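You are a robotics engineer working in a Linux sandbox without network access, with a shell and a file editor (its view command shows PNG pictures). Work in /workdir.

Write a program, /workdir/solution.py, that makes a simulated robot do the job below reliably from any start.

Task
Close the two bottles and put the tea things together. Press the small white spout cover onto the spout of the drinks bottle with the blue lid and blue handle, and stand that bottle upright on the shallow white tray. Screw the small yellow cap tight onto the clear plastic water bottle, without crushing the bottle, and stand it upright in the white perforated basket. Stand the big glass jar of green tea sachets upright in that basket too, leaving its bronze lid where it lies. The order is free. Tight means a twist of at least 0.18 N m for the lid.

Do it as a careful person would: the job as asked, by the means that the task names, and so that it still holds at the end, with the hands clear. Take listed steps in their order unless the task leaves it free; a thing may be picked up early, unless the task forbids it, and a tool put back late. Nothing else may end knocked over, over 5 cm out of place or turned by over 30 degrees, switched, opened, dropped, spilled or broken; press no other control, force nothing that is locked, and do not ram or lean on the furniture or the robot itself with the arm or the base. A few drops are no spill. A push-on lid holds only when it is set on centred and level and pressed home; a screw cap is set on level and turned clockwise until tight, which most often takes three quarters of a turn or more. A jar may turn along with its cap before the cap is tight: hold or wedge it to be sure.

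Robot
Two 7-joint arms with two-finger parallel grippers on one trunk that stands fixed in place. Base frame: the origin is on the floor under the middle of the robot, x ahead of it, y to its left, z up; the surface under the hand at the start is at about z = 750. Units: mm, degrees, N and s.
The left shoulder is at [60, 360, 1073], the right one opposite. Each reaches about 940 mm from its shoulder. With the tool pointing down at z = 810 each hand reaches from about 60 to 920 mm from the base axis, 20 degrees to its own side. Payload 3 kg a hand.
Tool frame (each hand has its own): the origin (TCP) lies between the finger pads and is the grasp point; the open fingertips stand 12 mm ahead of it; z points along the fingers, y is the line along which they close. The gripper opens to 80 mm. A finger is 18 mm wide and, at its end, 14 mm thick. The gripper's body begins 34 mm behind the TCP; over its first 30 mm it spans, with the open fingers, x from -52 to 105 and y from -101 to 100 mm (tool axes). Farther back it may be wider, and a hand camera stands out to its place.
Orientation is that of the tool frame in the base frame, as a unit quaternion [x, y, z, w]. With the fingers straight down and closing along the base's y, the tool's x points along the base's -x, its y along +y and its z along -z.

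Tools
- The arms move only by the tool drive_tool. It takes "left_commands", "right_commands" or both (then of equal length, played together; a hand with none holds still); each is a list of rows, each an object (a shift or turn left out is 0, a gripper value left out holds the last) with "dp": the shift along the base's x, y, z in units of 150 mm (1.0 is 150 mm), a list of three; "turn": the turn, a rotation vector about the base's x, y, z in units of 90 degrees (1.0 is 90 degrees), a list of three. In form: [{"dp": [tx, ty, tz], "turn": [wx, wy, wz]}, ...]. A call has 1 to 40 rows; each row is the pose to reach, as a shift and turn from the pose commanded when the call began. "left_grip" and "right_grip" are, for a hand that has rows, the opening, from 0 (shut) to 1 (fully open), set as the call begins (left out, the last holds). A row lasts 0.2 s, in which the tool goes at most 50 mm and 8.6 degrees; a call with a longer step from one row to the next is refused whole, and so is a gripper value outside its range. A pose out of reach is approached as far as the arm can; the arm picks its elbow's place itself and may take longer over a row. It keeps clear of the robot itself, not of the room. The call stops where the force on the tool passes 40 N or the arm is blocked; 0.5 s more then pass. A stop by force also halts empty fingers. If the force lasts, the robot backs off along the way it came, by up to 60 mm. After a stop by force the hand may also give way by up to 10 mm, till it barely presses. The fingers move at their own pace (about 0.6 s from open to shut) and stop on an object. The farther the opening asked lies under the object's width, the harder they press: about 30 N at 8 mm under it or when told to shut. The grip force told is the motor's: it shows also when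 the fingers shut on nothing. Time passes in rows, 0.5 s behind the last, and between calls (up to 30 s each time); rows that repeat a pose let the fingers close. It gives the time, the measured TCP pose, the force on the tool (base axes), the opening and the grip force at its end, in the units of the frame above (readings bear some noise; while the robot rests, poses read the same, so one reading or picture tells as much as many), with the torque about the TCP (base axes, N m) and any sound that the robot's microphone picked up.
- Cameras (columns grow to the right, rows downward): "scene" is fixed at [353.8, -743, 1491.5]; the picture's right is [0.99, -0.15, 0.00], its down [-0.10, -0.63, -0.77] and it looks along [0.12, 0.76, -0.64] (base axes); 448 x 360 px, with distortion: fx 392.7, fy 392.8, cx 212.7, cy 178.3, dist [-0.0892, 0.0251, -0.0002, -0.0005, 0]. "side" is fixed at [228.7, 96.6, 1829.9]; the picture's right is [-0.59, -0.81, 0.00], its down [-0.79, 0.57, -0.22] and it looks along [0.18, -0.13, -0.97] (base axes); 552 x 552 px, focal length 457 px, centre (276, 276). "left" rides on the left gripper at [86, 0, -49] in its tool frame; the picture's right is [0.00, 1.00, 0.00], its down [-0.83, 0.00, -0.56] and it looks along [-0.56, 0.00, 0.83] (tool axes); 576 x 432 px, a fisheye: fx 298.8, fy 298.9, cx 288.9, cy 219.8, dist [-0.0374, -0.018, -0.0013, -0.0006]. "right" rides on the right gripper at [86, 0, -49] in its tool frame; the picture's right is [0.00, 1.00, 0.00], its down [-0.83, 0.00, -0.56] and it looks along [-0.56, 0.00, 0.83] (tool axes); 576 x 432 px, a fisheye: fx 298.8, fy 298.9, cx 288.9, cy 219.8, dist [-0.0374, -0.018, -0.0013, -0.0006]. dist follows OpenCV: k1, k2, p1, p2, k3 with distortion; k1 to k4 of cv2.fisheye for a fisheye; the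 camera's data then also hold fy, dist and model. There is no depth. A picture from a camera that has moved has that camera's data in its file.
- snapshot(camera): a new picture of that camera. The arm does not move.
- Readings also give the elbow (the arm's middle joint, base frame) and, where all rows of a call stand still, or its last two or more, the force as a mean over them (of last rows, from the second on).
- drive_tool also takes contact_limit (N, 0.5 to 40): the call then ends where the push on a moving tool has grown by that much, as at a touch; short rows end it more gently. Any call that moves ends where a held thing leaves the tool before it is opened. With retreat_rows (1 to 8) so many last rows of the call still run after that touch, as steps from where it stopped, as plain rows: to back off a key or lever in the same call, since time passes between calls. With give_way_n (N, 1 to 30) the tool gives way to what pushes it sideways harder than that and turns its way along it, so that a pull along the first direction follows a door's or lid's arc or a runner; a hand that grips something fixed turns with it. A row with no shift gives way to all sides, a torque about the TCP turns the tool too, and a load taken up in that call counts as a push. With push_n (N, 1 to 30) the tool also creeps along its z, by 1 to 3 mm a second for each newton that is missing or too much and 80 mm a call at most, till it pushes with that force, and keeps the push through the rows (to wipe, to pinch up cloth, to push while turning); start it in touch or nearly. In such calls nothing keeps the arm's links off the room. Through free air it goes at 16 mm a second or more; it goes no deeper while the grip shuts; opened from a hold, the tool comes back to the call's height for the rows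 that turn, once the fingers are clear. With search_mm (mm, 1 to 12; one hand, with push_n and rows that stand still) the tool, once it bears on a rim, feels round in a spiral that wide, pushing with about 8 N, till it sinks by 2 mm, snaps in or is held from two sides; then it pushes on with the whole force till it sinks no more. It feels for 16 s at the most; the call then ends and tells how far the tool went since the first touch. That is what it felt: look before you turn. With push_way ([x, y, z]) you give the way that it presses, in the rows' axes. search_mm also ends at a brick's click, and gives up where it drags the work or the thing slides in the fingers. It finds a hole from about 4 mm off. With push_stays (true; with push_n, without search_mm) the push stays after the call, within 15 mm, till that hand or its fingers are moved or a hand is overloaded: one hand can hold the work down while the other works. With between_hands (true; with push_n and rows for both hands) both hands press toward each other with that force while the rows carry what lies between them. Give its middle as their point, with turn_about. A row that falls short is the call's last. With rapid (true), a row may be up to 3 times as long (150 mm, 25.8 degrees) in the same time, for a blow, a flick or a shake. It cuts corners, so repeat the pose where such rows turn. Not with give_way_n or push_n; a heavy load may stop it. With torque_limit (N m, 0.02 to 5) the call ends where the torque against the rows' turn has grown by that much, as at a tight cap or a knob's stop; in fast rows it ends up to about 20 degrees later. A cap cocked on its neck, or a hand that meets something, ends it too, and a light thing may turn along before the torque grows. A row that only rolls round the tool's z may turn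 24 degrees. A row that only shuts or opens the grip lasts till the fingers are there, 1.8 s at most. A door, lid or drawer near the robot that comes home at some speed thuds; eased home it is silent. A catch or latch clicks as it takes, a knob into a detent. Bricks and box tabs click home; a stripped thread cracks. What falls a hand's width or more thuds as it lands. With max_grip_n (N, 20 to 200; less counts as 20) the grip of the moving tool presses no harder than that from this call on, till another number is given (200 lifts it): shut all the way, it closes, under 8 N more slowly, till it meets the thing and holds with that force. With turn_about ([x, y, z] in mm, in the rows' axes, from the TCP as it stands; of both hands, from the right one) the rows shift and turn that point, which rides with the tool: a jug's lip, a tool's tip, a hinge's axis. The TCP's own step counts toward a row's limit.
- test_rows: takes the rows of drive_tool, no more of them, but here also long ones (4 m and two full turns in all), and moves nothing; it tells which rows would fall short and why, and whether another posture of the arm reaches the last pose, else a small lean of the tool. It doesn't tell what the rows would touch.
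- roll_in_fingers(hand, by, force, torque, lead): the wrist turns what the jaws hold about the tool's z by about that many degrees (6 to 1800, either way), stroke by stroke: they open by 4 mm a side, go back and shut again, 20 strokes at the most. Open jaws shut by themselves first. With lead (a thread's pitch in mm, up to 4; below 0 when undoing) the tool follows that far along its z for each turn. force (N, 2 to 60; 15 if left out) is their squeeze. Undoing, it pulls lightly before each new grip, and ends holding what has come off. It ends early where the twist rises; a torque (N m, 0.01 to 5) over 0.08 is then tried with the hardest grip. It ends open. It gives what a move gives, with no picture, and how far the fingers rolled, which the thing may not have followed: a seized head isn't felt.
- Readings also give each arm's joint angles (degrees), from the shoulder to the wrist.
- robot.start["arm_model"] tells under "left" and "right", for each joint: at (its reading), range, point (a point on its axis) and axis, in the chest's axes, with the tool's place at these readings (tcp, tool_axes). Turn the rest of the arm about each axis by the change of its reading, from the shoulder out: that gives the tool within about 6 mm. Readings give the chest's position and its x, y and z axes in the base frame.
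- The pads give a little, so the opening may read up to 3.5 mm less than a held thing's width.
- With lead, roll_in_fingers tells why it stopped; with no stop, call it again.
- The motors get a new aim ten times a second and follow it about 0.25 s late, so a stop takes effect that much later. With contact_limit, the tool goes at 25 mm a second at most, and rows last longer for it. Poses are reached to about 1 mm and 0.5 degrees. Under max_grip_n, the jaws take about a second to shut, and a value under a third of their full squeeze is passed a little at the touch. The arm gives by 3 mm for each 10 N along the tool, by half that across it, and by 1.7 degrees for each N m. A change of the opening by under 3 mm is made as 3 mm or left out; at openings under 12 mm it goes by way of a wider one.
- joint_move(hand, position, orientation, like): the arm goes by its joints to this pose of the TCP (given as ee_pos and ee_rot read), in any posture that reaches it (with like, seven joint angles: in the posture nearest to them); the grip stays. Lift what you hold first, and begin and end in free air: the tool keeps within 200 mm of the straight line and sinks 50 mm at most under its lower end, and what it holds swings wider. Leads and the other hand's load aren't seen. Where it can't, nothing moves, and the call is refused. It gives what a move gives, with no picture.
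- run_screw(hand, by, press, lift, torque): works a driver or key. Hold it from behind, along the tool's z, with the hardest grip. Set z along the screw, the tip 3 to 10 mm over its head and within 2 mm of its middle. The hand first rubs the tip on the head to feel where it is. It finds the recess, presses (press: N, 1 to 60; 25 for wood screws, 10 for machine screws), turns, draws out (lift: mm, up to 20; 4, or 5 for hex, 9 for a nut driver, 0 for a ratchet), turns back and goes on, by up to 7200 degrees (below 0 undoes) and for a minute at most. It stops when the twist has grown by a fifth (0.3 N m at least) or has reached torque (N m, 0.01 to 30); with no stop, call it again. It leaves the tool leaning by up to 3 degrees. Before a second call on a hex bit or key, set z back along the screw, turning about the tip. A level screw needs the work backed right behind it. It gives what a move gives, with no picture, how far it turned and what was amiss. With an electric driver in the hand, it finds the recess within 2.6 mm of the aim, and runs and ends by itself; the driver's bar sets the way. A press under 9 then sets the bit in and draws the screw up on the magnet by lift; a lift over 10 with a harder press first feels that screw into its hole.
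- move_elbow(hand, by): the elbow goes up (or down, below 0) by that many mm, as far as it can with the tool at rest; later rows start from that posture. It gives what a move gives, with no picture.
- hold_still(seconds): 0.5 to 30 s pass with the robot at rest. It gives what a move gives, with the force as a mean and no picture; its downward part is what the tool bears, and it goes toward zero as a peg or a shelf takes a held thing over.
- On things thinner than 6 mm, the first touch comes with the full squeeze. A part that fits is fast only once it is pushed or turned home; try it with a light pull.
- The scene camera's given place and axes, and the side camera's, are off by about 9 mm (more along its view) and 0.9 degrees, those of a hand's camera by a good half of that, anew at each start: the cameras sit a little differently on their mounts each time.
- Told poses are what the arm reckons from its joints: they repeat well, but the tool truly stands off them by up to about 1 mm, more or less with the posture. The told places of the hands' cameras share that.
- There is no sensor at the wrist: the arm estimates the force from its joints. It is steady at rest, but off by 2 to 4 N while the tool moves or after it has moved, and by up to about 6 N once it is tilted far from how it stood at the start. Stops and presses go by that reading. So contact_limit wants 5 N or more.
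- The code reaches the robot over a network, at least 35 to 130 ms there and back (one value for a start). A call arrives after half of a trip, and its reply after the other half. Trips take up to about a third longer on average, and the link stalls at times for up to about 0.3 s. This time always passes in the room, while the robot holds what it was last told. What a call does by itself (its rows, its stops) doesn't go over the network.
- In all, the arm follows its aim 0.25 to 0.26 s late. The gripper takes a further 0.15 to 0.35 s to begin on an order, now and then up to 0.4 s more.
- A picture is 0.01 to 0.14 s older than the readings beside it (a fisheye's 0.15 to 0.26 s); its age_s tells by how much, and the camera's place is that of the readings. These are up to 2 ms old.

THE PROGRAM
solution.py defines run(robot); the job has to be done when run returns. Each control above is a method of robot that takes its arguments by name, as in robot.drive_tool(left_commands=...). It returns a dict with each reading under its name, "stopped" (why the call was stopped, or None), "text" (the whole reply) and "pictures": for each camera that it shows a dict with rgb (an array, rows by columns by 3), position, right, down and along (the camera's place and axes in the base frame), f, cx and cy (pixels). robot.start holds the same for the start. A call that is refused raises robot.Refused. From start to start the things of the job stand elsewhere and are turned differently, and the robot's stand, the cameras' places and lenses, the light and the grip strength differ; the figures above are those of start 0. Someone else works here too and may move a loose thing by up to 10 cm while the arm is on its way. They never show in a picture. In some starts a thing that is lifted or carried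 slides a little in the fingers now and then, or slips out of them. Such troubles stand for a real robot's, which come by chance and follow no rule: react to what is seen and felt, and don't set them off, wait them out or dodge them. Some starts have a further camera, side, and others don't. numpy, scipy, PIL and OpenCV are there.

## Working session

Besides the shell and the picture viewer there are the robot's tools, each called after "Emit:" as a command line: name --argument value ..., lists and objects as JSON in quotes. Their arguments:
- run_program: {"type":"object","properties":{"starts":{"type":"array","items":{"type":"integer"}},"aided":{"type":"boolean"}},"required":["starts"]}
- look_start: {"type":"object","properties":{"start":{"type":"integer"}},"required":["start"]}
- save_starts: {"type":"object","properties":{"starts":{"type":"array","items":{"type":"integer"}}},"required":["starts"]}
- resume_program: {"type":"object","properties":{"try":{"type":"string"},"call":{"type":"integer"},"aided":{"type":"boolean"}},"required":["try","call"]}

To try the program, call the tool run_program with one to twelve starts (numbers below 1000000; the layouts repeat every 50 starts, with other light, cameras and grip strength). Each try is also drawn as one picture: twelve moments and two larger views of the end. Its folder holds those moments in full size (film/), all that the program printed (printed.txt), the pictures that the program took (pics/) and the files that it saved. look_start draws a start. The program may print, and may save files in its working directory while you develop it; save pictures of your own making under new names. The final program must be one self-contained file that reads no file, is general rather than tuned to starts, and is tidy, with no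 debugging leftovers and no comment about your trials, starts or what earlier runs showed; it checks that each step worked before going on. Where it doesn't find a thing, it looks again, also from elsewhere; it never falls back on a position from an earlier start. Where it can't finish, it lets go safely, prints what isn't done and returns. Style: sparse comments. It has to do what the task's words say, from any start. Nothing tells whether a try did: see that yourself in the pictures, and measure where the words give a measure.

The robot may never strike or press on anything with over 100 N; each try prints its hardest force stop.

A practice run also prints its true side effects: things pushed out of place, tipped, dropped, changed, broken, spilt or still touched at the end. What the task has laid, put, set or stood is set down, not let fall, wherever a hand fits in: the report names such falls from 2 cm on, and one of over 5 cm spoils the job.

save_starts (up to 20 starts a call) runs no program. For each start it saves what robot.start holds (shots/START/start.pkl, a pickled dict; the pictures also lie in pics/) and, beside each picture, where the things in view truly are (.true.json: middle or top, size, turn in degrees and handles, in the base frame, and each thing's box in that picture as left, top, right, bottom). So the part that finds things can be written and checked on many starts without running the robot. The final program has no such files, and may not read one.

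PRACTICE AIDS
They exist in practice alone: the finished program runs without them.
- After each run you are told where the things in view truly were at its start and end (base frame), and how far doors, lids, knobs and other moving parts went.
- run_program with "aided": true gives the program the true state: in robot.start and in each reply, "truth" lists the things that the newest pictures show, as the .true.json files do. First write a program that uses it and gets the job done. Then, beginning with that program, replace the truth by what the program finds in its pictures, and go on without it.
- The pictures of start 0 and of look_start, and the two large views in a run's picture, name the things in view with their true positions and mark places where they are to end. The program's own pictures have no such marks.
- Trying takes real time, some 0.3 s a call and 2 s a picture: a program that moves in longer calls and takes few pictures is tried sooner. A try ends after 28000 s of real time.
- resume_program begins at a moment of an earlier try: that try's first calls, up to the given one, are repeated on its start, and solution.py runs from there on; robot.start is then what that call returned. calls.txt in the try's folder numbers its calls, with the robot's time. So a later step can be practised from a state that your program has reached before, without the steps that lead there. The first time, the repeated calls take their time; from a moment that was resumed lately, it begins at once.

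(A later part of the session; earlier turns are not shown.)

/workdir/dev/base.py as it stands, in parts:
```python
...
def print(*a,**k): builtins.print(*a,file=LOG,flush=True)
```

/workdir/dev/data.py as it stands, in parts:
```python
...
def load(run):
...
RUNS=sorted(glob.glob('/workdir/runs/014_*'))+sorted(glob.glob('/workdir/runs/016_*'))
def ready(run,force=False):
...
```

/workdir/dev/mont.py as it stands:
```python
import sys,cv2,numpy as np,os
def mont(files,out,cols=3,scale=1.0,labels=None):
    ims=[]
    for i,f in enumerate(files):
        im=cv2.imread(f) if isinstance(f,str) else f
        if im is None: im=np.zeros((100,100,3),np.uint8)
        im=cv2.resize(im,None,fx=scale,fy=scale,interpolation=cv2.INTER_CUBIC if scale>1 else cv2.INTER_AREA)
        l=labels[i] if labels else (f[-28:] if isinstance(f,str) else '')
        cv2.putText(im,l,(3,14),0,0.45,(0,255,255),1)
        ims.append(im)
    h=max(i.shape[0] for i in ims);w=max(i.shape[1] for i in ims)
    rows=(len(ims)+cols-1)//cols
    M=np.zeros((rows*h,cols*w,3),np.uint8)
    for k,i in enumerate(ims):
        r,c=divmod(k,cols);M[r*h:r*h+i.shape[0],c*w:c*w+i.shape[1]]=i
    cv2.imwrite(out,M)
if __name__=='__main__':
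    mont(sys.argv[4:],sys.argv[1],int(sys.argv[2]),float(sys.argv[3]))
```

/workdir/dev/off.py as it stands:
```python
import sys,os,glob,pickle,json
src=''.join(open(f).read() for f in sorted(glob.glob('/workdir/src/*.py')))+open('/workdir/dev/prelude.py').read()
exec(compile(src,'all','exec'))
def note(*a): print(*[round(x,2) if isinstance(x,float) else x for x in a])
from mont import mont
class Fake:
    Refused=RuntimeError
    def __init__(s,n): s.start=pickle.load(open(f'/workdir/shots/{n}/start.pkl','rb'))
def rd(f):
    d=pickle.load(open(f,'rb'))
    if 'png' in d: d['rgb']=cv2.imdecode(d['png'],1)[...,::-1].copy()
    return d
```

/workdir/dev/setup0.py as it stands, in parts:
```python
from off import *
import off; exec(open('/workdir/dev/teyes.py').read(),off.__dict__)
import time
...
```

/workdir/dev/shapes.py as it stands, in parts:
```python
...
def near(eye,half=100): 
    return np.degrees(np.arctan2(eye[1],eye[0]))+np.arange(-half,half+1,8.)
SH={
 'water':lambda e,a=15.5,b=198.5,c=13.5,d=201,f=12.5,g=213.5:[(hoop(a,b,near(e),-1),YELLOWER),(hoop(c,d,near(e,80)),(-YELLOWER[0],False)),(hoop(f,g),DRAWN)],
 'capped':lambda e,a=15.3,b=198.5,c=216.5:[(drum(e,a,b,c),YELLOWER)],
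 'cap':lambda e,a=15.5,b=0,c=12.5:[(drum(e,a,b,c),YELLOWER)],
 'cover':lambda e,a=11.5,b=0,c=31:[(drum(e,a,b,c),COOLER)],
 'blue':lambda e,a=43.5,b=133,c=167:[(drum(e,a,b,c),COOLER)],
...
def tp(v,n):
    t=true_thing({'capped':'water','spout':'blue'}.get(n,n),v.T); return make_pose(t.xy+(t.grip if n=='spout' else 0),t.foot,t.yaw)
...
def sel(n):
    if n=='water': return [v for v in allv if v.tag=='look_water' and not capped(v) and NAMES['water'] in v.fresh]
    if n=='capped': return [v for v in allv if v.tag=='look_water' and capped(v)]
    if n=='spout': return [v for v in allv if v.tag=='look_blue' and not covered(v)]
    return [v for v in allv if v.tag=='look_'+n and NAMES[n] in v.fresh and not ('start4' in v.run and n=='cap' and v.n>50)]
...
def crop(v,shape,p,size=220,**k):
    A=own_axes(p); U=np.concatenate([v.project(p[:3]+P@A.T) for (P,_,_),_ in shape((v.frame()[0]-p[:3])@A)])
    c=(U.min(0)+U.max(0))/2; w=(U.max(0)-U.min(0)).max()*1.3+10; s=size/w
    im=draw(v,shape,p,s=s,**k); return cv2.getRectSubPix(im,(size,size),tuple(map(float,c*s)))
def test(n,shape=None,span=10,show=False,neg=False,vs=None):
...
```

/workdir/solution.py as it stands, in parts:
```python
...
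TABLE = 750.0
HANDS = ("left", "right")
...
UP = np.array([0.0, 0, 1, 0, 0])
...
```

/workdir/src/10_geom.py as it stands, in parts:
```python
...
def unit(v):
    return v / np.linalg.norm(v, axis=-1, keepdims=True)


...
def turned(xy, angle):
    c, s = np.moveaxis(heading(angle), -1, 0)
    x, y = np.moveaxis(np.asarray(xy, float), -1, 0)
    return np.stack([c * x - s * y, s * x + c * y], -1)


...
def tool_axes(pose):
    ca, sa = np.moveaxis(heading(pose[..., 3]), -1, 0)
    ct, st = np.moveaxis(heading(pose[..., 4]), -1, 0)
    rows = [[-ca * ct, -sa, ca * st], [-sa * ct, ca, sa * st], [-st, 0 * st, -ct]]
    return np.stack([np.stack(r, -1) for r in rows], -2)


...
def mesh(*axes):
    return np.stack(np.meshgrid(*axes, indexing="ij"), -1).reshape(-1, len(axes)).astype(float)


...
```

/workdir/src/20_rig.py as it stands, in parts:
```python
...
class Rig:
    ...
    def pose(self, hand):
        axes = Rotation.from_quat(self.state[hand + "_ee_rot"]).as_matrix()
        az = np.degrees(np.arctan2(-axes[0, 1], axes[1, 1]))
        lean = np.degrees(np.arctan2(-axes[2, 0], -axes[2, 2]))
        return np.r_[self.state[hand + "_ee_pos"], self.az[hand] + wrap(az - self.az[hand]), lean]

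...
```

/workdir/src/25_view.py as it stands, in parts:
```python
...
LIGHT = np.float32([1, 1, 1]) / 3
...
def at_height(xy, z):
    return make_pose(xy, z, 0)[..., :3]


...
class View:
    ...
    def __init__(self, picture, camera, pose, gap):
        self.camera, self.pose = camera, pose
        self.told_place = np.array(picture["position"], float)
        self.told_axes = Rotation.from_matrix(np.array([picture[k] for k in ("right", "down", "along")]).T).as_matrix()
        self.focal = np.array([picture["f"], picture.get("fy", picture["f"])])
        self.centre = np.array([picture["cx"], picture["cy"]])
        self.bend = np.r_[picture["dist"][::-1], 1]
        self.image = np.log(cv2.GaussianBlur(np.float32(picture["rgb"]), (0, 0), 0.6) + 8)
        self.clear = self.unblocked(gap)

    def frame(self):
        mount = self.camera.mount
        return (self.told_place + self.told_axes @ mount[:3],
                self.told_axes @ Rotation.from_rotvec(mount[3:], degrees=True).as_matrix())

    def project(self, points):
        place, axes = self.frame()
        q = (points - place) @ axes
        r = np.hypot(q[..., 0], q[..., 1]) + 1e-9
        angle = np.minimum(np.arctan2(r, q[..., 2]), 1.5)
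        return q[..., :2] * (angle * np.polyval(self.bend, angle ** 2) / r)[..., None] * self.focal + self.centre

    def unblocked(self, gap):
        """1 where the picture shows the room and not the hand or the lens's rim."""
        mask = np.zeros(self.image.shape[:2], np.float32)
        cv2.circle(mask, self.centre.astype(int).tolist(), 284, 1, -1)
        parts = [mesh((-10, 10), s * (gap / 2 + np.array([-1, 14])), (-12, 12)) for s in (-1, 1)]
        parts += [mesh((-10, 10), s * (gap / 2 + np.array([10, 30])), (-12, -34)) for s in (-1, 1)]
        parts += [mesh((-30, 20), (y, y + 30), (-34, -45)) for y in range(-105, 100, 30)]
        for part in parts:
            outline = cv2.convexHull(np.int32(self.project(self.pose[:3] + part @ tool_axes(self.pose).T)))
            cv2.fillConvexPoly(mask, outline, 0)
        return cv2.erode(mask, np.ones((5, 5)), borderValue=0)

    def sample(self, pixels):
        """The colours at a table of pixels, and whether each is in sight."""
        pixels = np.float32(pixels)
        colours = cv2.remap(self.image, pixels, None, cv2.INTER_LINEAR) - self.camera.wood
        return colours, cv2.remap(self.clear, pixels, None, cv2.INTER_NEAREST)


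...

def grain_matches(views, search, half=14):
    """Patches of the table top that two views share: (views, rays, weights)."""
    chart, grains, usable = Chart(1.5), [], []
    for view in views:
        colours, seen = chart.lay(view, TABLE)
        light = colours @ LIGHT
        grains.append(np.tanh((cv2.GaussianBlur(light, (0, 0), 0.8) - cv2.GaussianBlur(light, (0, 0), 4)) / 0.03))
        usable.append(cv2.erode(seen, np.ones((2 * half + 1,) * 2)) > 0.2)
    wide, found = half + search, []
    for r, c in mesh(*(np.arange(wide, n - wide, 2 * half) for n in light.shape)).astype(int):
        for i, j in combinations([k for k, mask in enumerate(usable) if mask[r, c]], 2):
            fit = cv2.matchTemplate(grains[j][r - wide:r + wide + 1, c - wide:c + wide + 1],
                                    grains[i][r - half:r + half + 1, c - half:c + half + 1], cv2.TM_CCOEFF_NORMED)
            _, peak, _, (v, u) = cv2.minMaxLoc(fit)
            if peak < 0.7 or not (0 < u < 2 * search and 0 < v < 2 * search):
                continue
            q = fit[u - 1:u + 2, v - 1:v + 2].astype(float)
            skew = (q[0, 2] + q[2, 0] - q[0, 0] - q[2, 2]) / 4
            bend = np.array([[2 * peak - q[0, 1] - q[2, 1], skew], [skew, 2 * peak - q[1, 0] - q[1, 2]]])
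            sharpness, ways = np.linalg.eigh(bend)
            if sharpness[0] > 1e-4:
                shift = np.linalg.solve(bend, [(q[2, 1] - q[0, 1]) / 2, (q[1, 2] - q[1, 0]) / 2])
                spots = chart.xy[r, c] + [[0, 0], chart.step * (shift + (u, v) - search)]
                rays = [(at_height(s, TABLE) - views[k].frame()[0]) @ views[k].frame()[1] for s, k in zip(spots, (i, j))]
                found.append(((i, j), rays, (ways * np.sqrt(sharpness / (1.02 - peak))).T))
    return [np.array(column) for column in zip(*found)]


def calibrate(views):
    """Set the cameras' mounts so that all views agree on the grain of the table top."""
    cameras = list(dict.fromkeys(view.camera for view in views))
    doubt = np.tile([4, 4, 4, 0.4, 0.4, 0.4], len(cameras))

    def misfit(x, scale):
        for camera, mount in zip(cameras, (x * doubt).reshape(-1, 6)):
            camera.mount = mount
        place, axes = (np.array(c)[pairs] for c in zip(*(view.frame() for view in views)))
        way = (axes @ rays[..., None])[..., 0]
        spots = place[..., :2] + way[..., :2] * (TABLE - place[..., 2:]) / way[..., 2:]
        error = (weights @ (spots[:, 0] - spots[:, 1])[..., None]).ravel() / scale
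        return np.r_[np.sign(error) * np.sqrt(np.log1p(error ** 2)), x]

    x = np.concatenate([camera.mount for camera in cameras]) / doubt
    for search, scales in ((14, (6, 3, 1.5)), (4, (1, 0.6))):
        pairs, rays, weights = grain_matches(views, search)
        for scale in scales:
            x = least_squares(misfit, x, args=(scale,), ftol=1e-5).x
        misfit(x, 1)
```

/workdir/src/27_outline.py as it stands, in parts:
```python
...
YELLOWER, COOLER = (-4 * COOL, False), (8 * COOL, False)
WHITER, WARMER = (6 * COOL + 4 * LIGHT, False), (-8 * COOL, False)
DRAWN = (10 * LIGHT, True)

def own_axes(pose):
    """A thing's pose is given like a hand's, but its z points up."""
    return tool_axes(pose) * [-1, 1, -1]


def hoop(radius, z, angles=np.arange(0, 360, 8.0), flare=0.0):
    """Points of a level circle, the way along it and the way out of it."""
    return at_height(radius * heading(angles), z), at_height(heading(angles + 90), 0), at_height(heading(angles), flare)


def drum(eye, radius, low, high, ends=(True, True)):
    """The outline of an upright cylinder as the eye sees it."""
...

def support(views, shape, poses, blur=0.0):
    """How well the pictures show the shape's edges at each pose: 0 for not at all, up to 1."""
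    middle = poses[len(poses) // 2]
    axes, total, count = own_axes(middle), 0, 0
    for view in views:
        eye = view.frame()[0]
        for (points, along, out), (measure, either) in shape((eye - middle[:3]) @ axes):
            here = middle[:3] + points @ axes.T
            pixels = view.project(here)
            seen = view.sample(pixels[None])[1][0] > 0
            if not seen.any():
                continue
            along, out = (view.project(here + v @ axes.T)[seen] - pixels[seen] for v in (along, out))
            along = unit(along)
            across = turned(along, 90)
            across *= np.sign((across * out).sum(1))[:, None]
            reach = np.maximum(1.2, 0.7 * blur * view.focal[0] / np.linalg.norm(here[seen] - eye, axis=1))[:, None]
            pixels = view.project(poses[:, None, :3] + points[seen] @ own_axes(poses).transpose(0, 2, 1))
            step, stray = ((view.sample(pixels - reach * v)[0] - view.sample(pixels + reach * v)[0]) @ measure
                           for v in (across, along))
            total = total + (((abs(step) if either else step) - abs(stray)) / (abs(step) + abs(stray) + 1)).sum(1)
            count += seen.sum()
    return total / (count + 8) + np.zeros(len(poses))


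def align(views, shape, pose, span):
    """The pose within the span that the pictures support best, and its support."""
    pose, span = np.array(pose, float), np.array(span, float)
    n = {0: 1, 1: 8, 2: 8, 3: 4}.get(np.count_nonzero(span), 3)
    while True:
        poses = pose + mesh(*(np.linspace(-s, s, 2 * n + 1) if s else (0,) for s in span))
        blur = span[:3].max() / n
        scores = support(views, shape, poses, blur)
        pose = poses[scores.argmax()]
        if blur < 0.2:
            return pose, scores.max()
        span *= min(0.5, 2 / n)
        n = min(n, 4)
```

View /workdir/view/a.png

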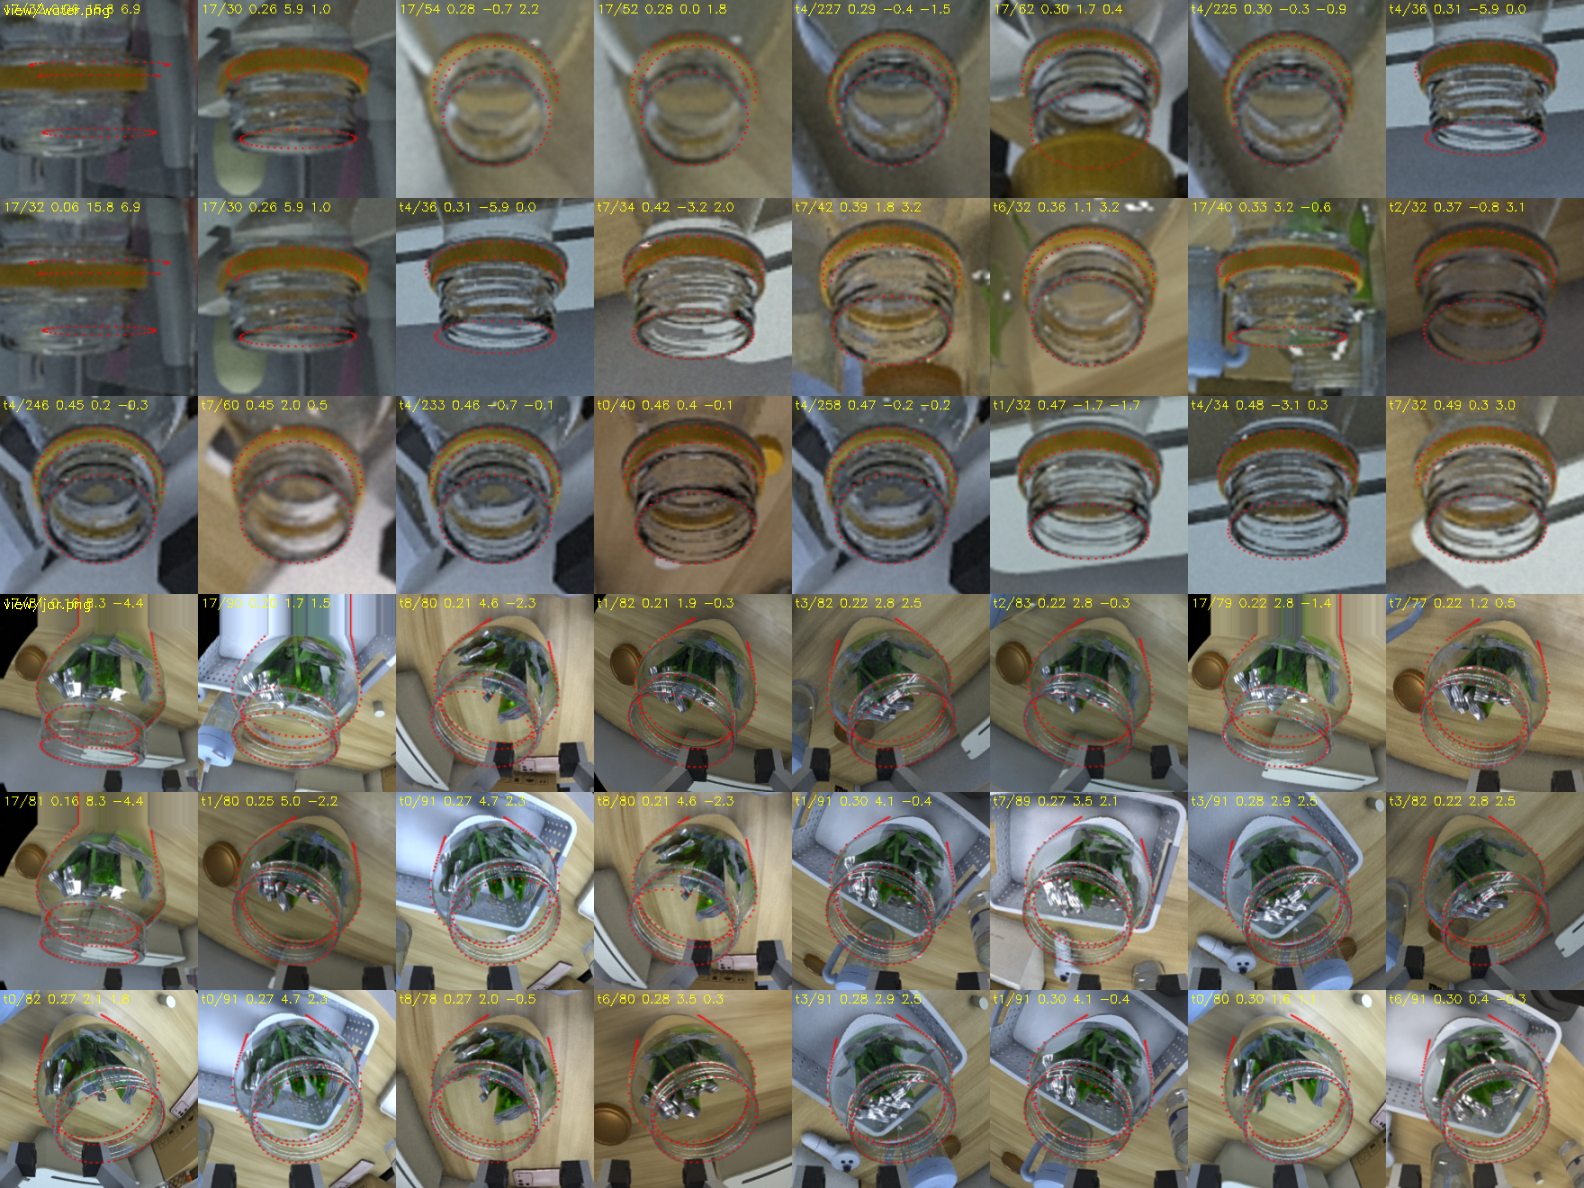

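```bash
cd /workdir; cat > /tmp/e.py <<'E'
import sys,time; sys.path.insert(0,'/workdir/dev')
from data import *
ims=[];lab=[];acc=[]
Z=np.arange(16,-26,-0.1); Y=np.arange(26,64,0.1)
for run in RUNS:
    cams,vs=ready(run)
    for h in HANDS:
      for s in(1,-1):
        L=[]
        for v in [v for v in vs if v.hand==h and v.tag in('first','survey')]:
            g=np.stack(np.meshgrid([9.],Z,s*(Y+v.gap/2-40),indexing='ij'),-1)[0][...,[0,2,1]]
            uv=np.float32(v.project(v.pose[:3]+g@tool_axes(v.pose).T))
            L.append(cv2.remap(v.image,uv,None,cv2.INTER_CUBIC)-v.camera.wood)
        acc.append(np.mean(L,0))
print([v.gap for v in vs if v.tag=='survey'])
ref=acc[4].mean(2); al=[];sh=[]
for a in acc:
    g=a.mean(2); hp=lambda x:x-cv2.GaussianBlur(x,(0,0),12)
    m=cv2.matchTemplate(hp(g),hp(ref)[50:-100,70:-60],cv2.TM_CCOEFF_NORMED); _,_,_,(x,y)=cv2.minMaxLoc(m); sh.append((x-70,y-50))
sh=np.array(sh,float); sh-=sh.mean(0); print('sd',sh.std(0)/10); print((sh.reshape(-1,2,2)/10).reshape(-1,4))
al=[cv2.warpAffine(a,np.float32([[1,0,-x],[0,1,-y]]),a.shape[1::-1],borderMode=1) for a,(x,y) in zip(acc,sh)]
m=np.mean(al,0); g=m.mean(2)
im=np.uint8(np.clip((m[...,::-1]+1.8)*130,0,255)); im=cv2.resize(im,None,fx=2,fy=2)
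for y in range(30,64,5): cv2.putText(im,f'|{y}',(int((y-26)*20),830),0,0.5,(0,0,255),1)
for z in range(-25,16,5): cv2.putText(im,f'_{z}',(0,int((16-z)*20)),0,0.5,(0,0,255),1)
cv2.imwrite('view/a.png',im)
gz=np.gradient(g[:,160:220].mean(1)); print('tip',Z[gz.argmin()])
for z in(6,2,-2,-5): 
    r=int((16-z)*10); gy=np.gradient(g[r]); print(z,'pad/metal',Y[180+gy[180:260].argmax()],'inner',Y[gy[:170].argmin()])
for y in(42,44,46,48): 
    c=int((y-26)*10); gz=np.gradient(g[:,c]); print(y,'link',Z[180+gz[180:380].argmax()])
E
python3 /tmp/e.py
```

```text
[80.0, 80.0, 80.0, 80.0, 80.0, 80.0, 80.0, 80.0, 80.0, 80.0]
sd [1.03 0.78]
[[ 0.05 -0.57 -0.25 -0.57]
 [ 0.85 -0.57 -0.85 -0.68]
 [-0.35 -0.07  0.45 -0.38]
 [ 0.65  1.62 -1.45  1.52]
 [ 1.45 -0.78  0.15 -0.68]
 [ 1.65 -1.27 -1.55 -1.18]
 [ 1.35  1.12 -2.05  0.82]
 [ 0.05 -0.17  0.25 -0.38]
 [ 0.85  0.03 -1.35  0.42]
 [-0.05 -0.68 -0.55 -0.88]
 [ 0.95 -0.78  0.05 -0.47]
 [ 0.55 -0.78 -1.15 -0.68]
 [ 0.75 -0.47  0.55 -0.57]
 [-0.15 -0.07  0.25  0.03]
 [ 1.45  0.82 -1.85  0.82]
 [ 0.15  0.62 -0.05  1.43]
 [ 2.25 -0.57 -1.45 -0.17]
 [ 0.45  1.12 -0.95  1.02]
 [ 0.45  0.33 -1.75  0.42]
 [ 0.85  0.62 -0.55  0.62]]
tip 8.100000000000028
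6 pad/metal 49.30000000000033 inner 37.20000000000016
2 pad/metal 49.30000000000033 inner 34.700000000000124
-2 pad/metal 49.40000000000033 inner 33.2000000000001
-5 pad/metal 49.30000000000033 inner 32.9000000000001
42 link -12.4999999999999
44 link -10.599999999999905
46 link -8.799999999999912
48 link -7.099999999999916
```

View /workdir/view/a.png

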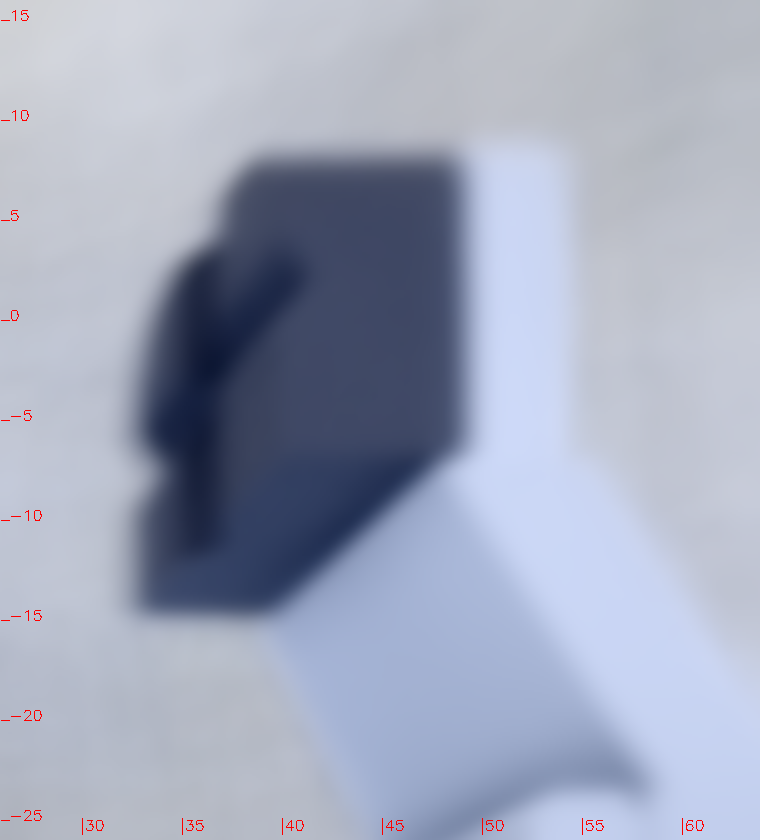

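```bash
cd /workdir; python3 - <<'E'
s=open('src/25_view.py').read()
a=s.index('\n\ndef grain_matches'); cal=s[a:]; s=s[:a]
s=s.replace('''    def project(self, points):
        place, axes = self.frame()
        q = (points - place) @ axes
''','''    def rays(self, points):
        place, axes = self.frame()
        return (points - place) @ axes

    def project(self, points):
        q = self.rays(points)
''').replace("(-12, 12)) for s","(-14, 9)) for s")
open('src/25_view.py','w').write(s)
cal=cal.replace('''[(at_height(s, TABLE) - views[k].frame()[0]) @ views[k].frame()[1] for s, k in zip(spots, (i, j))]''','''[views[k].rays(at_height(s, TABLE)) for s, k in zip(spots, (i, j))]''')
cal=cal.replace('''def calibrate(views):
    """Set the cameras' mounts so that all views agree on the grain of the table top."""
''','''def pad_matches(view, search):
    """For each dark finger pad: the view, where the pad is, and the ray along which it is seen."""
    for side in (-1, 1):
        corners = np.array([(-9, side * (view.gap / 2 + y), z) for y, z in PAD])
        ways = np.repeat(np.diff(corners, axis=0), 8, 0)
        points = np.repeat(corners[:-1], 8, 0) + ways * np.tile(np.linspace(0.15, 0.85, 8), len(PAD) - 1)[:, None]
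        middle = corners.mean(0)
        edges = [((points - middle, unit(ways), unit(points - middle)), DARKER)]
        pose = view.pose + np.r_[own_axes(view.pose) @ middle, 0, 0]
        seen, score = align([view], lambda eye: edges, pose, (0, search, search, 0, 0), True)
        if score > 0.3:
            yield view, pose[:3], unit(view.rays(seen[:3]))


def calibrate(views):
    """Set the cameras' mounts so that the views agree on the table's grain and on where the fingers are."""
''')
cal=cal.replace('''        return np.r_[np.sign(error) * np.sqrt(np.log1p(error ** 2)), x]
''','''        askew = np.ravel([np.cross(unit(view.rays(point)), ray) for view, point, ray in pads]) * 1000 / scale
        return np.r_[np.sign(error) * np.sqrt(np.log1p(error ** 2)), askew, x]
''').replace('''        for scale in scales:
''','''        pads = [match for camera in cameras
                for match in pad_matches(next(view for view in views if view.camera is camera), search)]
        for scale in scales:
''')
cal='''

# The outline of an open finger's pad as its camera sees it: (out from the jaw, back from the TCP).
PAD = [(0, -8.1), (9.3, -8.1), (9.3, 6), (-0.5, 14.8), (-7, 14.8)]
'''+cal
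open('src/28_calib.py','w').write(cal)
s=open('src/25_view.py').read()
s=s.replace("self.camera, self.pose = camera, pose","self.camera, self.pose, self.gap = camera, pose, gap")
open('src/25_view.py','w').write(s)
s=open('src/27_outline.py').read()
s=s.replace("DRAWN = (10 * LIGHT, True)","DARKER, DRAWN = (-3 * LIGHT, False), (10 * LIGHT, True)")
s=s.replace("def support(views, shape, poses, blur=0.0):","def support(views, shape, poses, blur=0.0, in_hand=False):").replace("seen = view.sample(pixels[None])[1][0] > 0","seen = view.sample(pixels[None])[1][0] + in_hand > 0")
s=s.replace("def align(views, shape, pose, span):","def align(views, shape, pose, span, in_hand=False):").replace("support(views, shape, poses, blur)\n","support(views, shape, poses, blur, in_hand)\n")
open('src/27_outline.py','w').write(s)
E
cat > /tmp/f.py <<'E'
import sys,time; sys.path.insert(0,'/workdir/dev')
from data import *
for run in RUNS:
    t=time.time(); cams,vs=ready(run,True); print(run[-10:],*[c.mount for c in cams.values()],round(time.time()-t,1),[len(list(pad_matches(v,4))) for v in vs[:2]])
from shapes import *
for n in ('water','capped','cap','cover','blue','spout','jar'): test(n,show=True,neg=True,span=4 if n=='spout' else 10,vs=[v for v in sel(n) if v.pose[4]<25])
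E
python3 /tmp/f.py
```

```text
014_start0 [-2.92  2.01  2.08  0.36 -0.32  0.01] [ 0.07  0.14 -1.13 -0.62  0.54 -0.21] 9.3 [2, 2]
14_start17 [ 0.24 -2.63 -7.97 -0.15 -0.2   0.  ] [-1.53  4.78 -3.44 -0.19  0.62  0.4 ] 9.2 [2, 2]
016_start1 [-1.45 -1.68  0.42  0.09  0.34 -0.41] [ 2.8  -1.38  1.86 -0.01  0.66 -0.55] 8.6 [2, 2]
016_start2 [ 4.25  4.04  4.1   0.34 -0.56 -0.29] [-0.48 -1.24 -5.57 -0.16  0.06  0.09] 9.4 [2, 2]
016_start3 [-1.62 -3.96 -5.47 -0.26  0.3   0.01] [ 2.87 -1.7  -1.03  0.23  0.18  0.29] 9.2 [2, 2]
016_start4 [ 0.85  1.66 -3.74  0.17  0.27  0.18] [-0.73  3.41  4.25 -0.22  0.01  0.15] 10.1 [2, 2]
016_start5 [-1.76 -2.64 -0.78 -0.3   0.5  -0.36] [-4.24  5.44  0.58  0.37  0.2  -0.16] 8.9 [2, 2]
016_start6 [ 4.04  2.24  0.21  0.03 -0.01 -0.22] [ -2.3    2.72 -15.55   0.11   0.3    0.37] 9.1 [2, 2]
016_start7 [-2.37 -1.63 -2.5   0.06  0.2  -0.43] [ 1.59 -2.84 -8.56  0.2  -0.31 -0.24] 9.6 [2, 2]
016_start8 [ 2.09  5.96 11.96 -0.12 -0.21 -0.26] [  0.71   2.83 -10.81  -0.25  -0.6    0.04] 9.4 [2, 2]
water 54 bias [ 0.31 -0.08] sd [1.11 1.04] max [2.4  2.92] sup [0.28 0.32 0.38 0.48] neg [0.05 0.09 0.15]
capped 28 bias [-0.24  0.28] sd [0.79 0.65] max [1.97 1.95] sup [0.45 0.48 0.5  0.54] neg [-0.    0.03  0.03]
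cap 18 bias [0.63 0.2 ] sd [0.54 0.56] max [1.08 1.22] sup [0.47 0.5  0.53 0.55] neg [-0.01  0.01  0.01]
cover 16 bias [0.75 0.5 ] sd [1.4  0.73] max [4.07 2.05] sup [0.3  0.34 0.43 0.48] neg [-0.02  0.05  0.06]
blue 51 bias [-0.81  0.1 ] sd [1.26 1.05] max [4.48 2.76] sup [0.25 0.39 0.48 0.55] neg [-0.02  0.02  0.04]
spout 46 bias [-0.84 -0.08] sd [2.24 1.19] max [10.46  2.49] sup [0.   0.31 0.41 0.47] neg [-0.01  0.07  0.14]
jar 21 bias [ 2.72 -0.06] sd [1.76 1.25] max [8.42 2.23] sup [0.2  0.21 0.26 0.32] neg [0.06 0.11 0.13]
```

```bash
cd /workdir; python3 dev/mont.py view/a.png 1 0.8 view/cover.png view/blue.png view/spout.png
```

```text
(no output)
```

View /workdir/view/a.png

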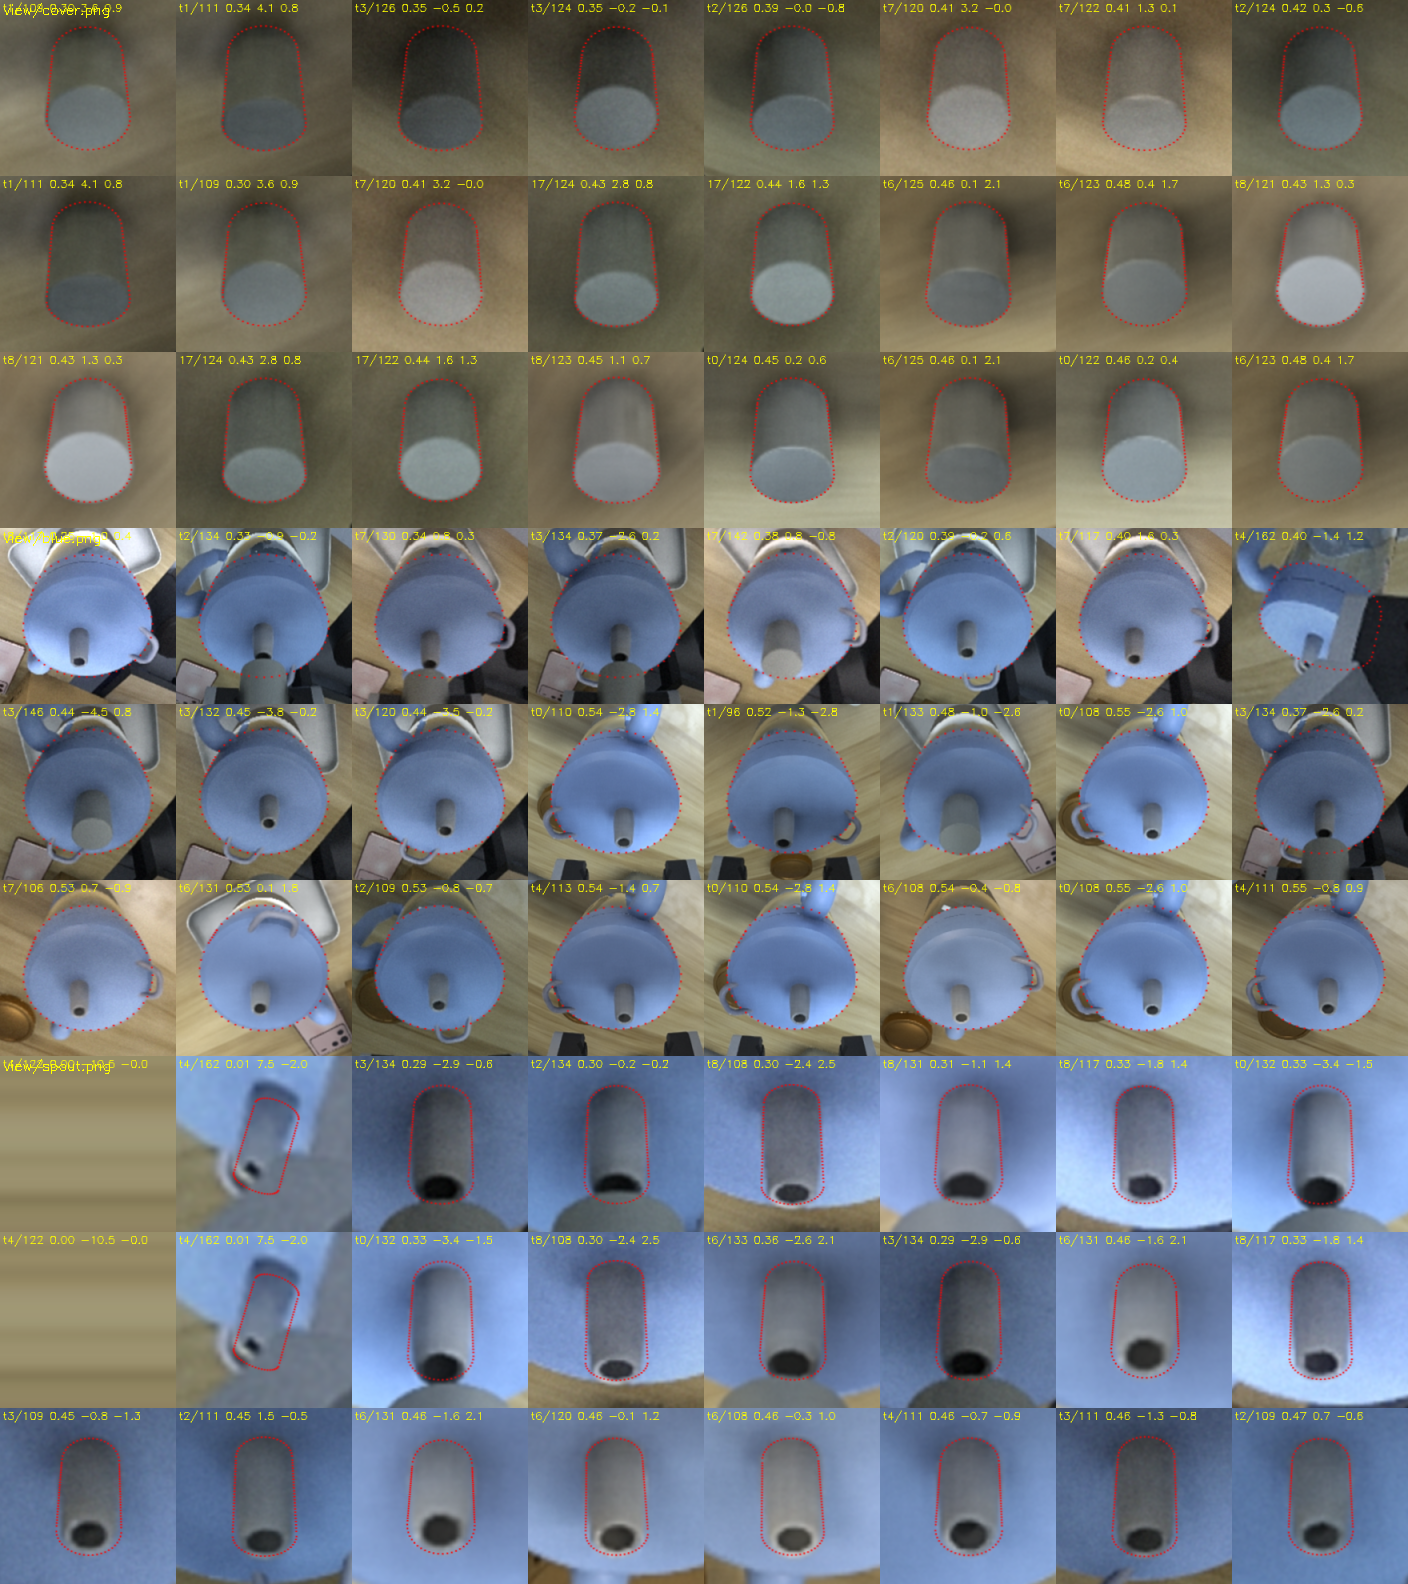

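```bash
cd /workdir; cat > /tmp/e.py <<'E'
import sys,time; sys.path.insert(0,'/workdir/dev')
from shapes import *
rows=[]
for n in('cap','cover','water','capped','spout'):
    for v in sel(n):
        if abs(v.pose[4])>25 or v.n>150: continue
        p=tp(v,n); q,s=align([v],SH[n],p,(5,5,0,0,0))
        rows.append((v.run[-2:],v.hand[0],v.n,n,turned((q-p)[:2],-v.pose[3]).round(1),np.round(v.pose).astype(int)))
import itertools
for k,g in itertools.groupby(sorted(rows,key=lambda r:r[:3]),key=lambda r:r[:2]):
    print(*k,' '.join(f'{r[3][:3]}{r[2]}({r[4][0]},{r[4][1]}|{r[5][3]})' for r in g))
E
python3 /tmp/e.py; python3 - <<'E'
import pickle
d=pickle.load(open('/workdir/runs/016_start1/v111_right_look_cover.pkl','rb')) if __import__('os').path.exists('/workdir/runs/016_start1/v111_right_look_cover.pkl') else pickle.load(open('/workdir/runs/016_start1/v111_left_look_cover.pkl','rb'))
print({k:v for k,v in d.items() if k not in('png','truth','state')}); print([t for t in d['truth'] if 'cover' in t['name']]); print(d['state'])
E
```

```text
17 l cap44(0.9,1.4|-105) cap47(0.7,1.0|-105) wat52(0.2,2.4|-135) wat54(-0.4,2.9|-135) wat60(1.5,2.0|-135) wat62(2.0,1.3|-135) cap75(-0.7,0.6|7) cap93(-0.1,0.5|-30) cap95(-0.3,-0.2|-30) cap105(-0.3,-0.0|-30) cov122(1.5,1.2|-75) cov124(3.0,0.8|-75) spo130(-0.8,1.1|-30) spo132(-1.3,1.6|-30)
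17 r spo108(-1.2,1.4|30) spo110(-1.6,1.3|30) spo119(0.0,1.6|30)
t0 l wat30(-0.6,-0.5|-30) wat32(0.2,-0.1|-30) wat40(1.6,-0.2|-75) cap43(0.8,-0.8|-60) cap45(0.9,-0.7|-60) wat50(0.4,-0.4|-135) wat53(0.7,-0.0|-135) wat59(1.8,0.0|-135) wat61(2.1,-0.3|-135) cap75(2.0,-0.4|-176) cap94(-0.4,-0.6|-30) cap96(-0.2,-0.3|-30) cap105(-0.2,0.1|-30)
t0 r spo108(-1.8,-0.6|30) spo110(-2.1,-0.4|30) spo119(-1.1,-1.0|30) cov122(0.2,0.3|0) cov124(0.2,0.6|0) spo130(-1.4,-0.6|30) spo132(-3.4,-1.5|30)
t1 l spo94(0.6,-1.3|-30) spo96(0.6,-1.4|-30) spo105(0.7,-0.3|-30) cov109(3.5,0.8|150) cov111(4.0,0.9|150) spo118(0.7,-0.3|-30) spo120(0.4,-0.3|-30)
t1 r cap46(0.4,0.5|30) cap48(0.3,0.5|30) wat53(0.9,1.1|45)
t2 l cap95(-1.7,1.7|-30) cap97(-1.5,1.0|-30) cap106(0.1,0.8|-30)
t2 r cap46(-0.1,-0.1|30) cap50(0.2,0.4|30) wat55(0.3,-0.3|45) wat58(-0.0,-0.2|45) wat64(-1.2,0.6|45) wat66(-1.3,-0.7|45) cap77(-0.5,-0.2|12) spo109(0.9,-0.7|30) spo111(1.6,-0.4|30) spo120(1.2,0.6|30) cov124(0.2,-0.6|30) cov126(-0.1,-0.8|30) spo132(0.9,0.2|30) spo134(-0.3,-0.2|30)
t3 l wat32(0.6,0.5|-30) wat34(-1.3,1.4|-30) wat42(0.9,0.7|-30) cap45(-0.9,0.3|-60) cap47(-0.5,0.3|-60) wat52(-1.4,0.3|-135) wat55(-0.9,0.0|-135) wat61(-1.9,-0.3|-135) wat63(-1.0,-0.1|-135) cap76(0.3,0.4|4) cap94(-0.4,1.9|-30) cap96(-0.5,0.9|-30) cap105(-0.6,0.4|-29)
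t3 r spo109(-0.9,-1.3|30) spo111(-1.4,-0.8|30) spo120(-1.8,-0.4|30) cov124(-0.3,-0.1|45) cov126(-0.4,0.2|45) spo132(-2.2,-0.7|30) spo134(-3.0,-0.6|30)
t4 l spo147(-0.1,-0.8|-30) spo150(-1.2,-0.1|-30)
t4 r cap47(0.8,0.1|30) cap49(0.6,0.4|30) spo111(-0.5,-1.0|30) spo113(-0.8,-1.1|30) spo122(-9.4,-2.5|30)
t6 l wat32(0.1,2.7|-30) wat34(0.2,1.2|-30) wat42(0.6,1.4|-30) cov123(0.3,1.6|-30) cov125(0.1,2.0|-30) spo131(-1.5,2.0|-30) spo133(-2.7,2.1|-30)
t6 r cap45(0.6,-0.2|15) cap47(0.3,-0.2|15) wat52(0.4,-0.4|45) wat54(0.4,-0.4|45) wat60(-0.6,-0.1|45) wat62(0.1,-0.6|45) cap75(0.0,-0.2|-1) cap94(-0.4,-0.2|45) cap96(-0.2,0.2|45) cap105(-0.6,-0.8|45) spo108(-0.3,1.1|30) spo111(-1.0,1.1|30) spo120(-0.1,1.1|30)
t7 l wat32(0.9,0.9|-30) wat34(-2.1,-0.1|-30) wat42(2.4,1.2|-30)
t7 r cap45(0.7,-0.6|30) cap47(1.2,-0.5|30) wat52(1.4,-0.3|45) wat54(1.3,-0.0|45) wat60(1.3,-0.2|45) wat62(1.7,-1.0|45) cap73(0.9,0.5|10) cap92(0.6,0.0|30) cap94(1.0,0.7|30) cap103(1.5,-0.3|30) spo106(0.8,0.8|30) spo108(1.2,1.7|30) spo117(1.3,1.4|30) cov120(3.2,-0.0|30) cov122(1.3,0.1|30) spo128(0.9,1.8|30) spo130(0.4,1.6|30)
t8 l wat32(-0.3,0.8|-30) wat34(-0.2,0.3|-30) wat42(-0.3,0.5|-30) cap45(1.1,0.7|-45) cap47(0.8,0.1|-45) wat52(-0.9,1.3|-135) wat54(-0.4,0.9|-135) wat60(-1.1,2.0|-135) wat62(-0.1,1.7|-135) cap74(0.7,1.4|-69) cap92(0.4,0.2|-30) cap94(0.5,0.4|-30) cap103(0.1,0.4|-30) cov121(1.3,0.3|-60) cov123(1.2,0.8|-60) spo129(-0.6,1.4|-30) spo131(-1.1,1.3|-30)
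t8 r spo106(-0.9,2.2|30) spo108(-2.4,2.5|30) spo117(-1.9,1.4|30)
{'position': array([663.9,  -2.6, 858.2]), 'right': array([-0.5013, -0.8652,  0.0036]), 'down': array([-0.7137,  0.416 ,  0.5636]), 'along': array([-0.4891,  0.28  , -0.8261]), 'f': 298.8, 'cx': 288.9, 'cy': 219.8, 'fy': 298.9, 'dist': array([-0.0374, -0.018 , -0.0013, -0.0006]), 'model': 'fisheye', 'age_s': 0.171, 'cam': 'left', 'n': 111, 'tag': 'look_cover'}
[{'name': 'white spout cover', 'centre': [590.0, 40.0, 765.0], 'size': [23.0, 23.0, 31.0], 'yaw': -90.0, 'tilt': 0, 'foot_top_z': [750.0, 781.0]}]
{'left_ee_pos': [590.4, 40.2, 808.6], 'left_ee_rot': [0.966, -0.259, -0.001, 0.002], 'left_wrist_force': [-2.0, -0.4, 2.1], 'left_moment': [0.07, -0.24, 0.07], 'left_finger_gap': 45.8, 'left_grasp_force': 0.1, 'left_joint angles': [30.5, 34.5, 0.6, 111.2, -0.1, 34.2, -179.0], 'left_elbow': [273.0, 233.8, 1287.1], 'right_ee_pos': [240.2, -560.2, 1149.7], 'right_ee_rot': [-0.003, 1.0, 0.003, -0.002], 'right_wrist_force': [0.1, -1.1, 0.1], 'right_moment': [0.2, 0.09, -0.09], 'right_finger_gap': 30.4, 'right_grasp_force': 0.0, 'right_joint angles': [-38.8, -54.7, -6.6, 151.5, -5.2, 83.4, -42.4], 'right_elbow': [-110.0, -235.0, 1323.1]}
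```

```bash
cd /workdir; cat >> dev/shapes.py <<'E'
def tune(n,f,steps,vs=None,rounds=3,free=(1.5,1.5,0,0,0),verbose=True):
    import inspect
    x=np.array(f.__defaults__,float); vs=vs or [v for v in sel(n) if abs(v.pose[4])<35]
    groups=[g if isinstance(g,list) else [g] for g in vs]
    P=[align(g,f,tp(g[-1],n),np.array(free)*4) for g in groups]; keep=[i for i,p in enumerate(P) if p[1]>0.15]
    groups=[groups[i] for i in keep]; P=[P[i][0] for i in keep]
    grid=mesh(*[np.linspace(-s,s,5)*0.5 if s else (0,) for s in free])
    def val(x): return np.mean([support(g,lambda e:f(e,*x),p+grid).max() for g,p in zip(groups,P)])
    steps=np.array(steps,float)
    for r in range(rounds):
        for i,s in enumerate(steps):
            if not s: continue
            d=np.arange(-2,3)*s; y=[val(x+np.eye(len(x))[i]*k) for k in d]; x[i]+=d[np.argmax(y)]
        P=[align(g,lambda e:f(e,*x),p,free)[0] for g,p in zip(groups,P)]
        steps*=0.6
    print(n,x,max(y)); return lambda e:f(e,*x)
E
cat > /tmp/e.py <<'E'
import sys,time; sys.path.insert(0,'/workdir/dev')
from shapes import *
ok=lambda n:[v for v in sel(n) if abs(v.pose[4])<35 and not('start4' in v.run and v.n>115)]
def go(n,f,st,**k): g=tune(n,f,st,ok(n),**k); test(n,g,vs=ok(n),neg=True,show=True,span=4 if n=='spout' else 10)
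go('water',lambda e,a=15.5,b=198.5,c=13.5,d=201,f=12.5,g=213:[(hoop(a,b,near(e),-1),YELLOWER),(hoop(c,d,near(e,80)),(-YELLOWER[0],False)),(hoop(f,g),DRAWN)],[.3,.5,.3,.5,.3,0])
go('capped',SH['capped'],[.3,.5,0])
go('cap',SH['cap'],[.3,0,.5])
go('cover',SH['cover'],[.3,0,.5])
go('blue',SH['blue'],[.5,2,0])
go('spout',lambda e,a=5.5,b=171,c=191,d=3.3,f=193:[(drum(e,a,b,c),WARMER),(hoop(d,f),DARKER)],[.3,.5,.5,.2,0])
go('jar',SH['jar'],[.7,1.5,.7,1.5,.7,2])
E
time python3 /tmp/e.py
```

```text
water [ 16.28 198.34  14.46 200.82  12.2  213.  ] 0.43140433977235043
water 53 bias [1.06 0.3 ] sd [1.06 1.06] max [3.31 2.55] sup [0.33 0.37 0.43 0.54] neg [0.05 0.09 0.11]
capped [ 15.  198.5 216.5] 0.5132294526282452
capped 28 bias [-0.13  0.22] sd [0.8  0.66] max [2.13 1.87] sup [0.48 0.49 0.51 0.55] neg [0.   0.03 0.06]
cap [15.2  0.  12.3] 0.539156247000409
cap 18 bias [0.5  0.21] sd [0.5  0.58] max [1.01 1.25] sup [0.51 0.52 0.54 0.56] neg [-0.01  0.01  0.01]
cover [11.61  0.   30.64] 0.413922029537159
cover 16 bias [1.03 0.53] sd [1.4  0.74] max [4.2  2.13] sup [0.3  0.35 0.43 0.49] neg [-0.02  0.04  0.06]
blue [ 43.5 133.  167. ] 0.46891569108229414
blue 50 bias [-0.79  0.16] sd [1.28 1.04] max [4.48 2.76] sup [0.25 0.39 0.48 0.55] neg [-0.02  0.02  0.04]
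spout [  5.88 169.22 191.6    3.18 193.  ] 0.45899878850058906
spout 42 bias [0.61 0.53] sd [1.21 1.19] max [3.03 2.5 ] sup [0.31 0.4  0.47 0.52] neg [-0.01  0.04  0.09]
jar [ 41.5 173.5  41.  198.   61.8 151.2] 0.27240526455776376
jar 24 bias [ 2.78 -0.21] sd [1.2  1.45] max [6.64 2.87] sup [0.18 0.23 0.28 0.36] neg [0.08 0.1  0.13]
real	0m35.635s
user	0m34.230s
sys	0m1.488s
```

```bash
cd /workdir; python3 - <<'E'
s=open('src/27_outline.py').read()
s=s.replace('''        poses = pose + mesh(*(np.linspace(-s, s, 2 * n + 1) if s else (0,) for s in span))
''','''        shifts = mesh(*(np.linspace(-s, s, 2 * n + 1) if s else (0,) for s in span))
        poses = pose + np.c_[turned(shifts[:, :2], pose[3]), shifts[:, 2:]]
''')
open('src/27_outline.py','w').write(s)
E
cat > /tmp/e.py <<'E'
import sys,time; sys.path.insert(0,'/workdir/dev')
from shapes import *
from shapes import tp as tp0
import shapes
def arcs(e,r,h,kind,inner):
    return [(hoop(r,0,near(e,60),-1),kind),(hoop(r-0.3,h,near(e,60)+180,1),kind),(hoop(r-0.3,h,near(e,60)),inner)]
TINTED=(8*COOL,True)
F={'cap':lambda e,r=15.3,h=12.5:arcs(e,r,h,YELLOWER,DRAWN),'cover':lambda e,r=11.6,h=30.7:arcs(e,r,h,DRAWN,DRAWN)+[(drum(e,r,0,12,(0,0)),DRAWN)]}
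ims=[];lab=[]
for n,tag,gap,H in(('cap','look_water',31,14),('cover','look_blue',23,25)):
    vs=[v for v in allv if v.tag==tag and abs(v.gap-gap)<3 and not ('start4' in v.run and v.n>200)]
    E=[]
    for v in vs:
        p=v.pose-UP*H; p[4]=0
        q,s=align([v],F[n],p,(6,0,6,0,15),True)
        q2,s2=align([v],F[n],p,(6,0,0,0,0),True)
        t=tp(v,n); d=np.r_[turned((q-p)[:2],-p[3]),(q-p)[2:]]
        E.append(d[[0,2,4]])
        ims.append(crop(v,F[n],q)); lab.append(f'{v.run[-2:]} {s:.2f} {d[0]:.1f} {d[2]:.1f} {d[4]:.0f}|{turned((q2-p)[:2],-p[3])[0]:.1f}')
    print(n,np.mean(E,0),np.std(E,0))
mont(ims[:32:2]+ims[-16:],'view/a.png',8,1.0,lab[:32:2]+lab[-16:])
E
time python3 /tmp/e.py
```

```text
cap [ 0.17  1.02 -2.62] [2.77 1.72 3.01]
cover [ 1.45 -0.02 -2.03] [2.18 2.3  2.91]
real	0m9.463s
user	0m8.002s
sys	0m1.432s
```

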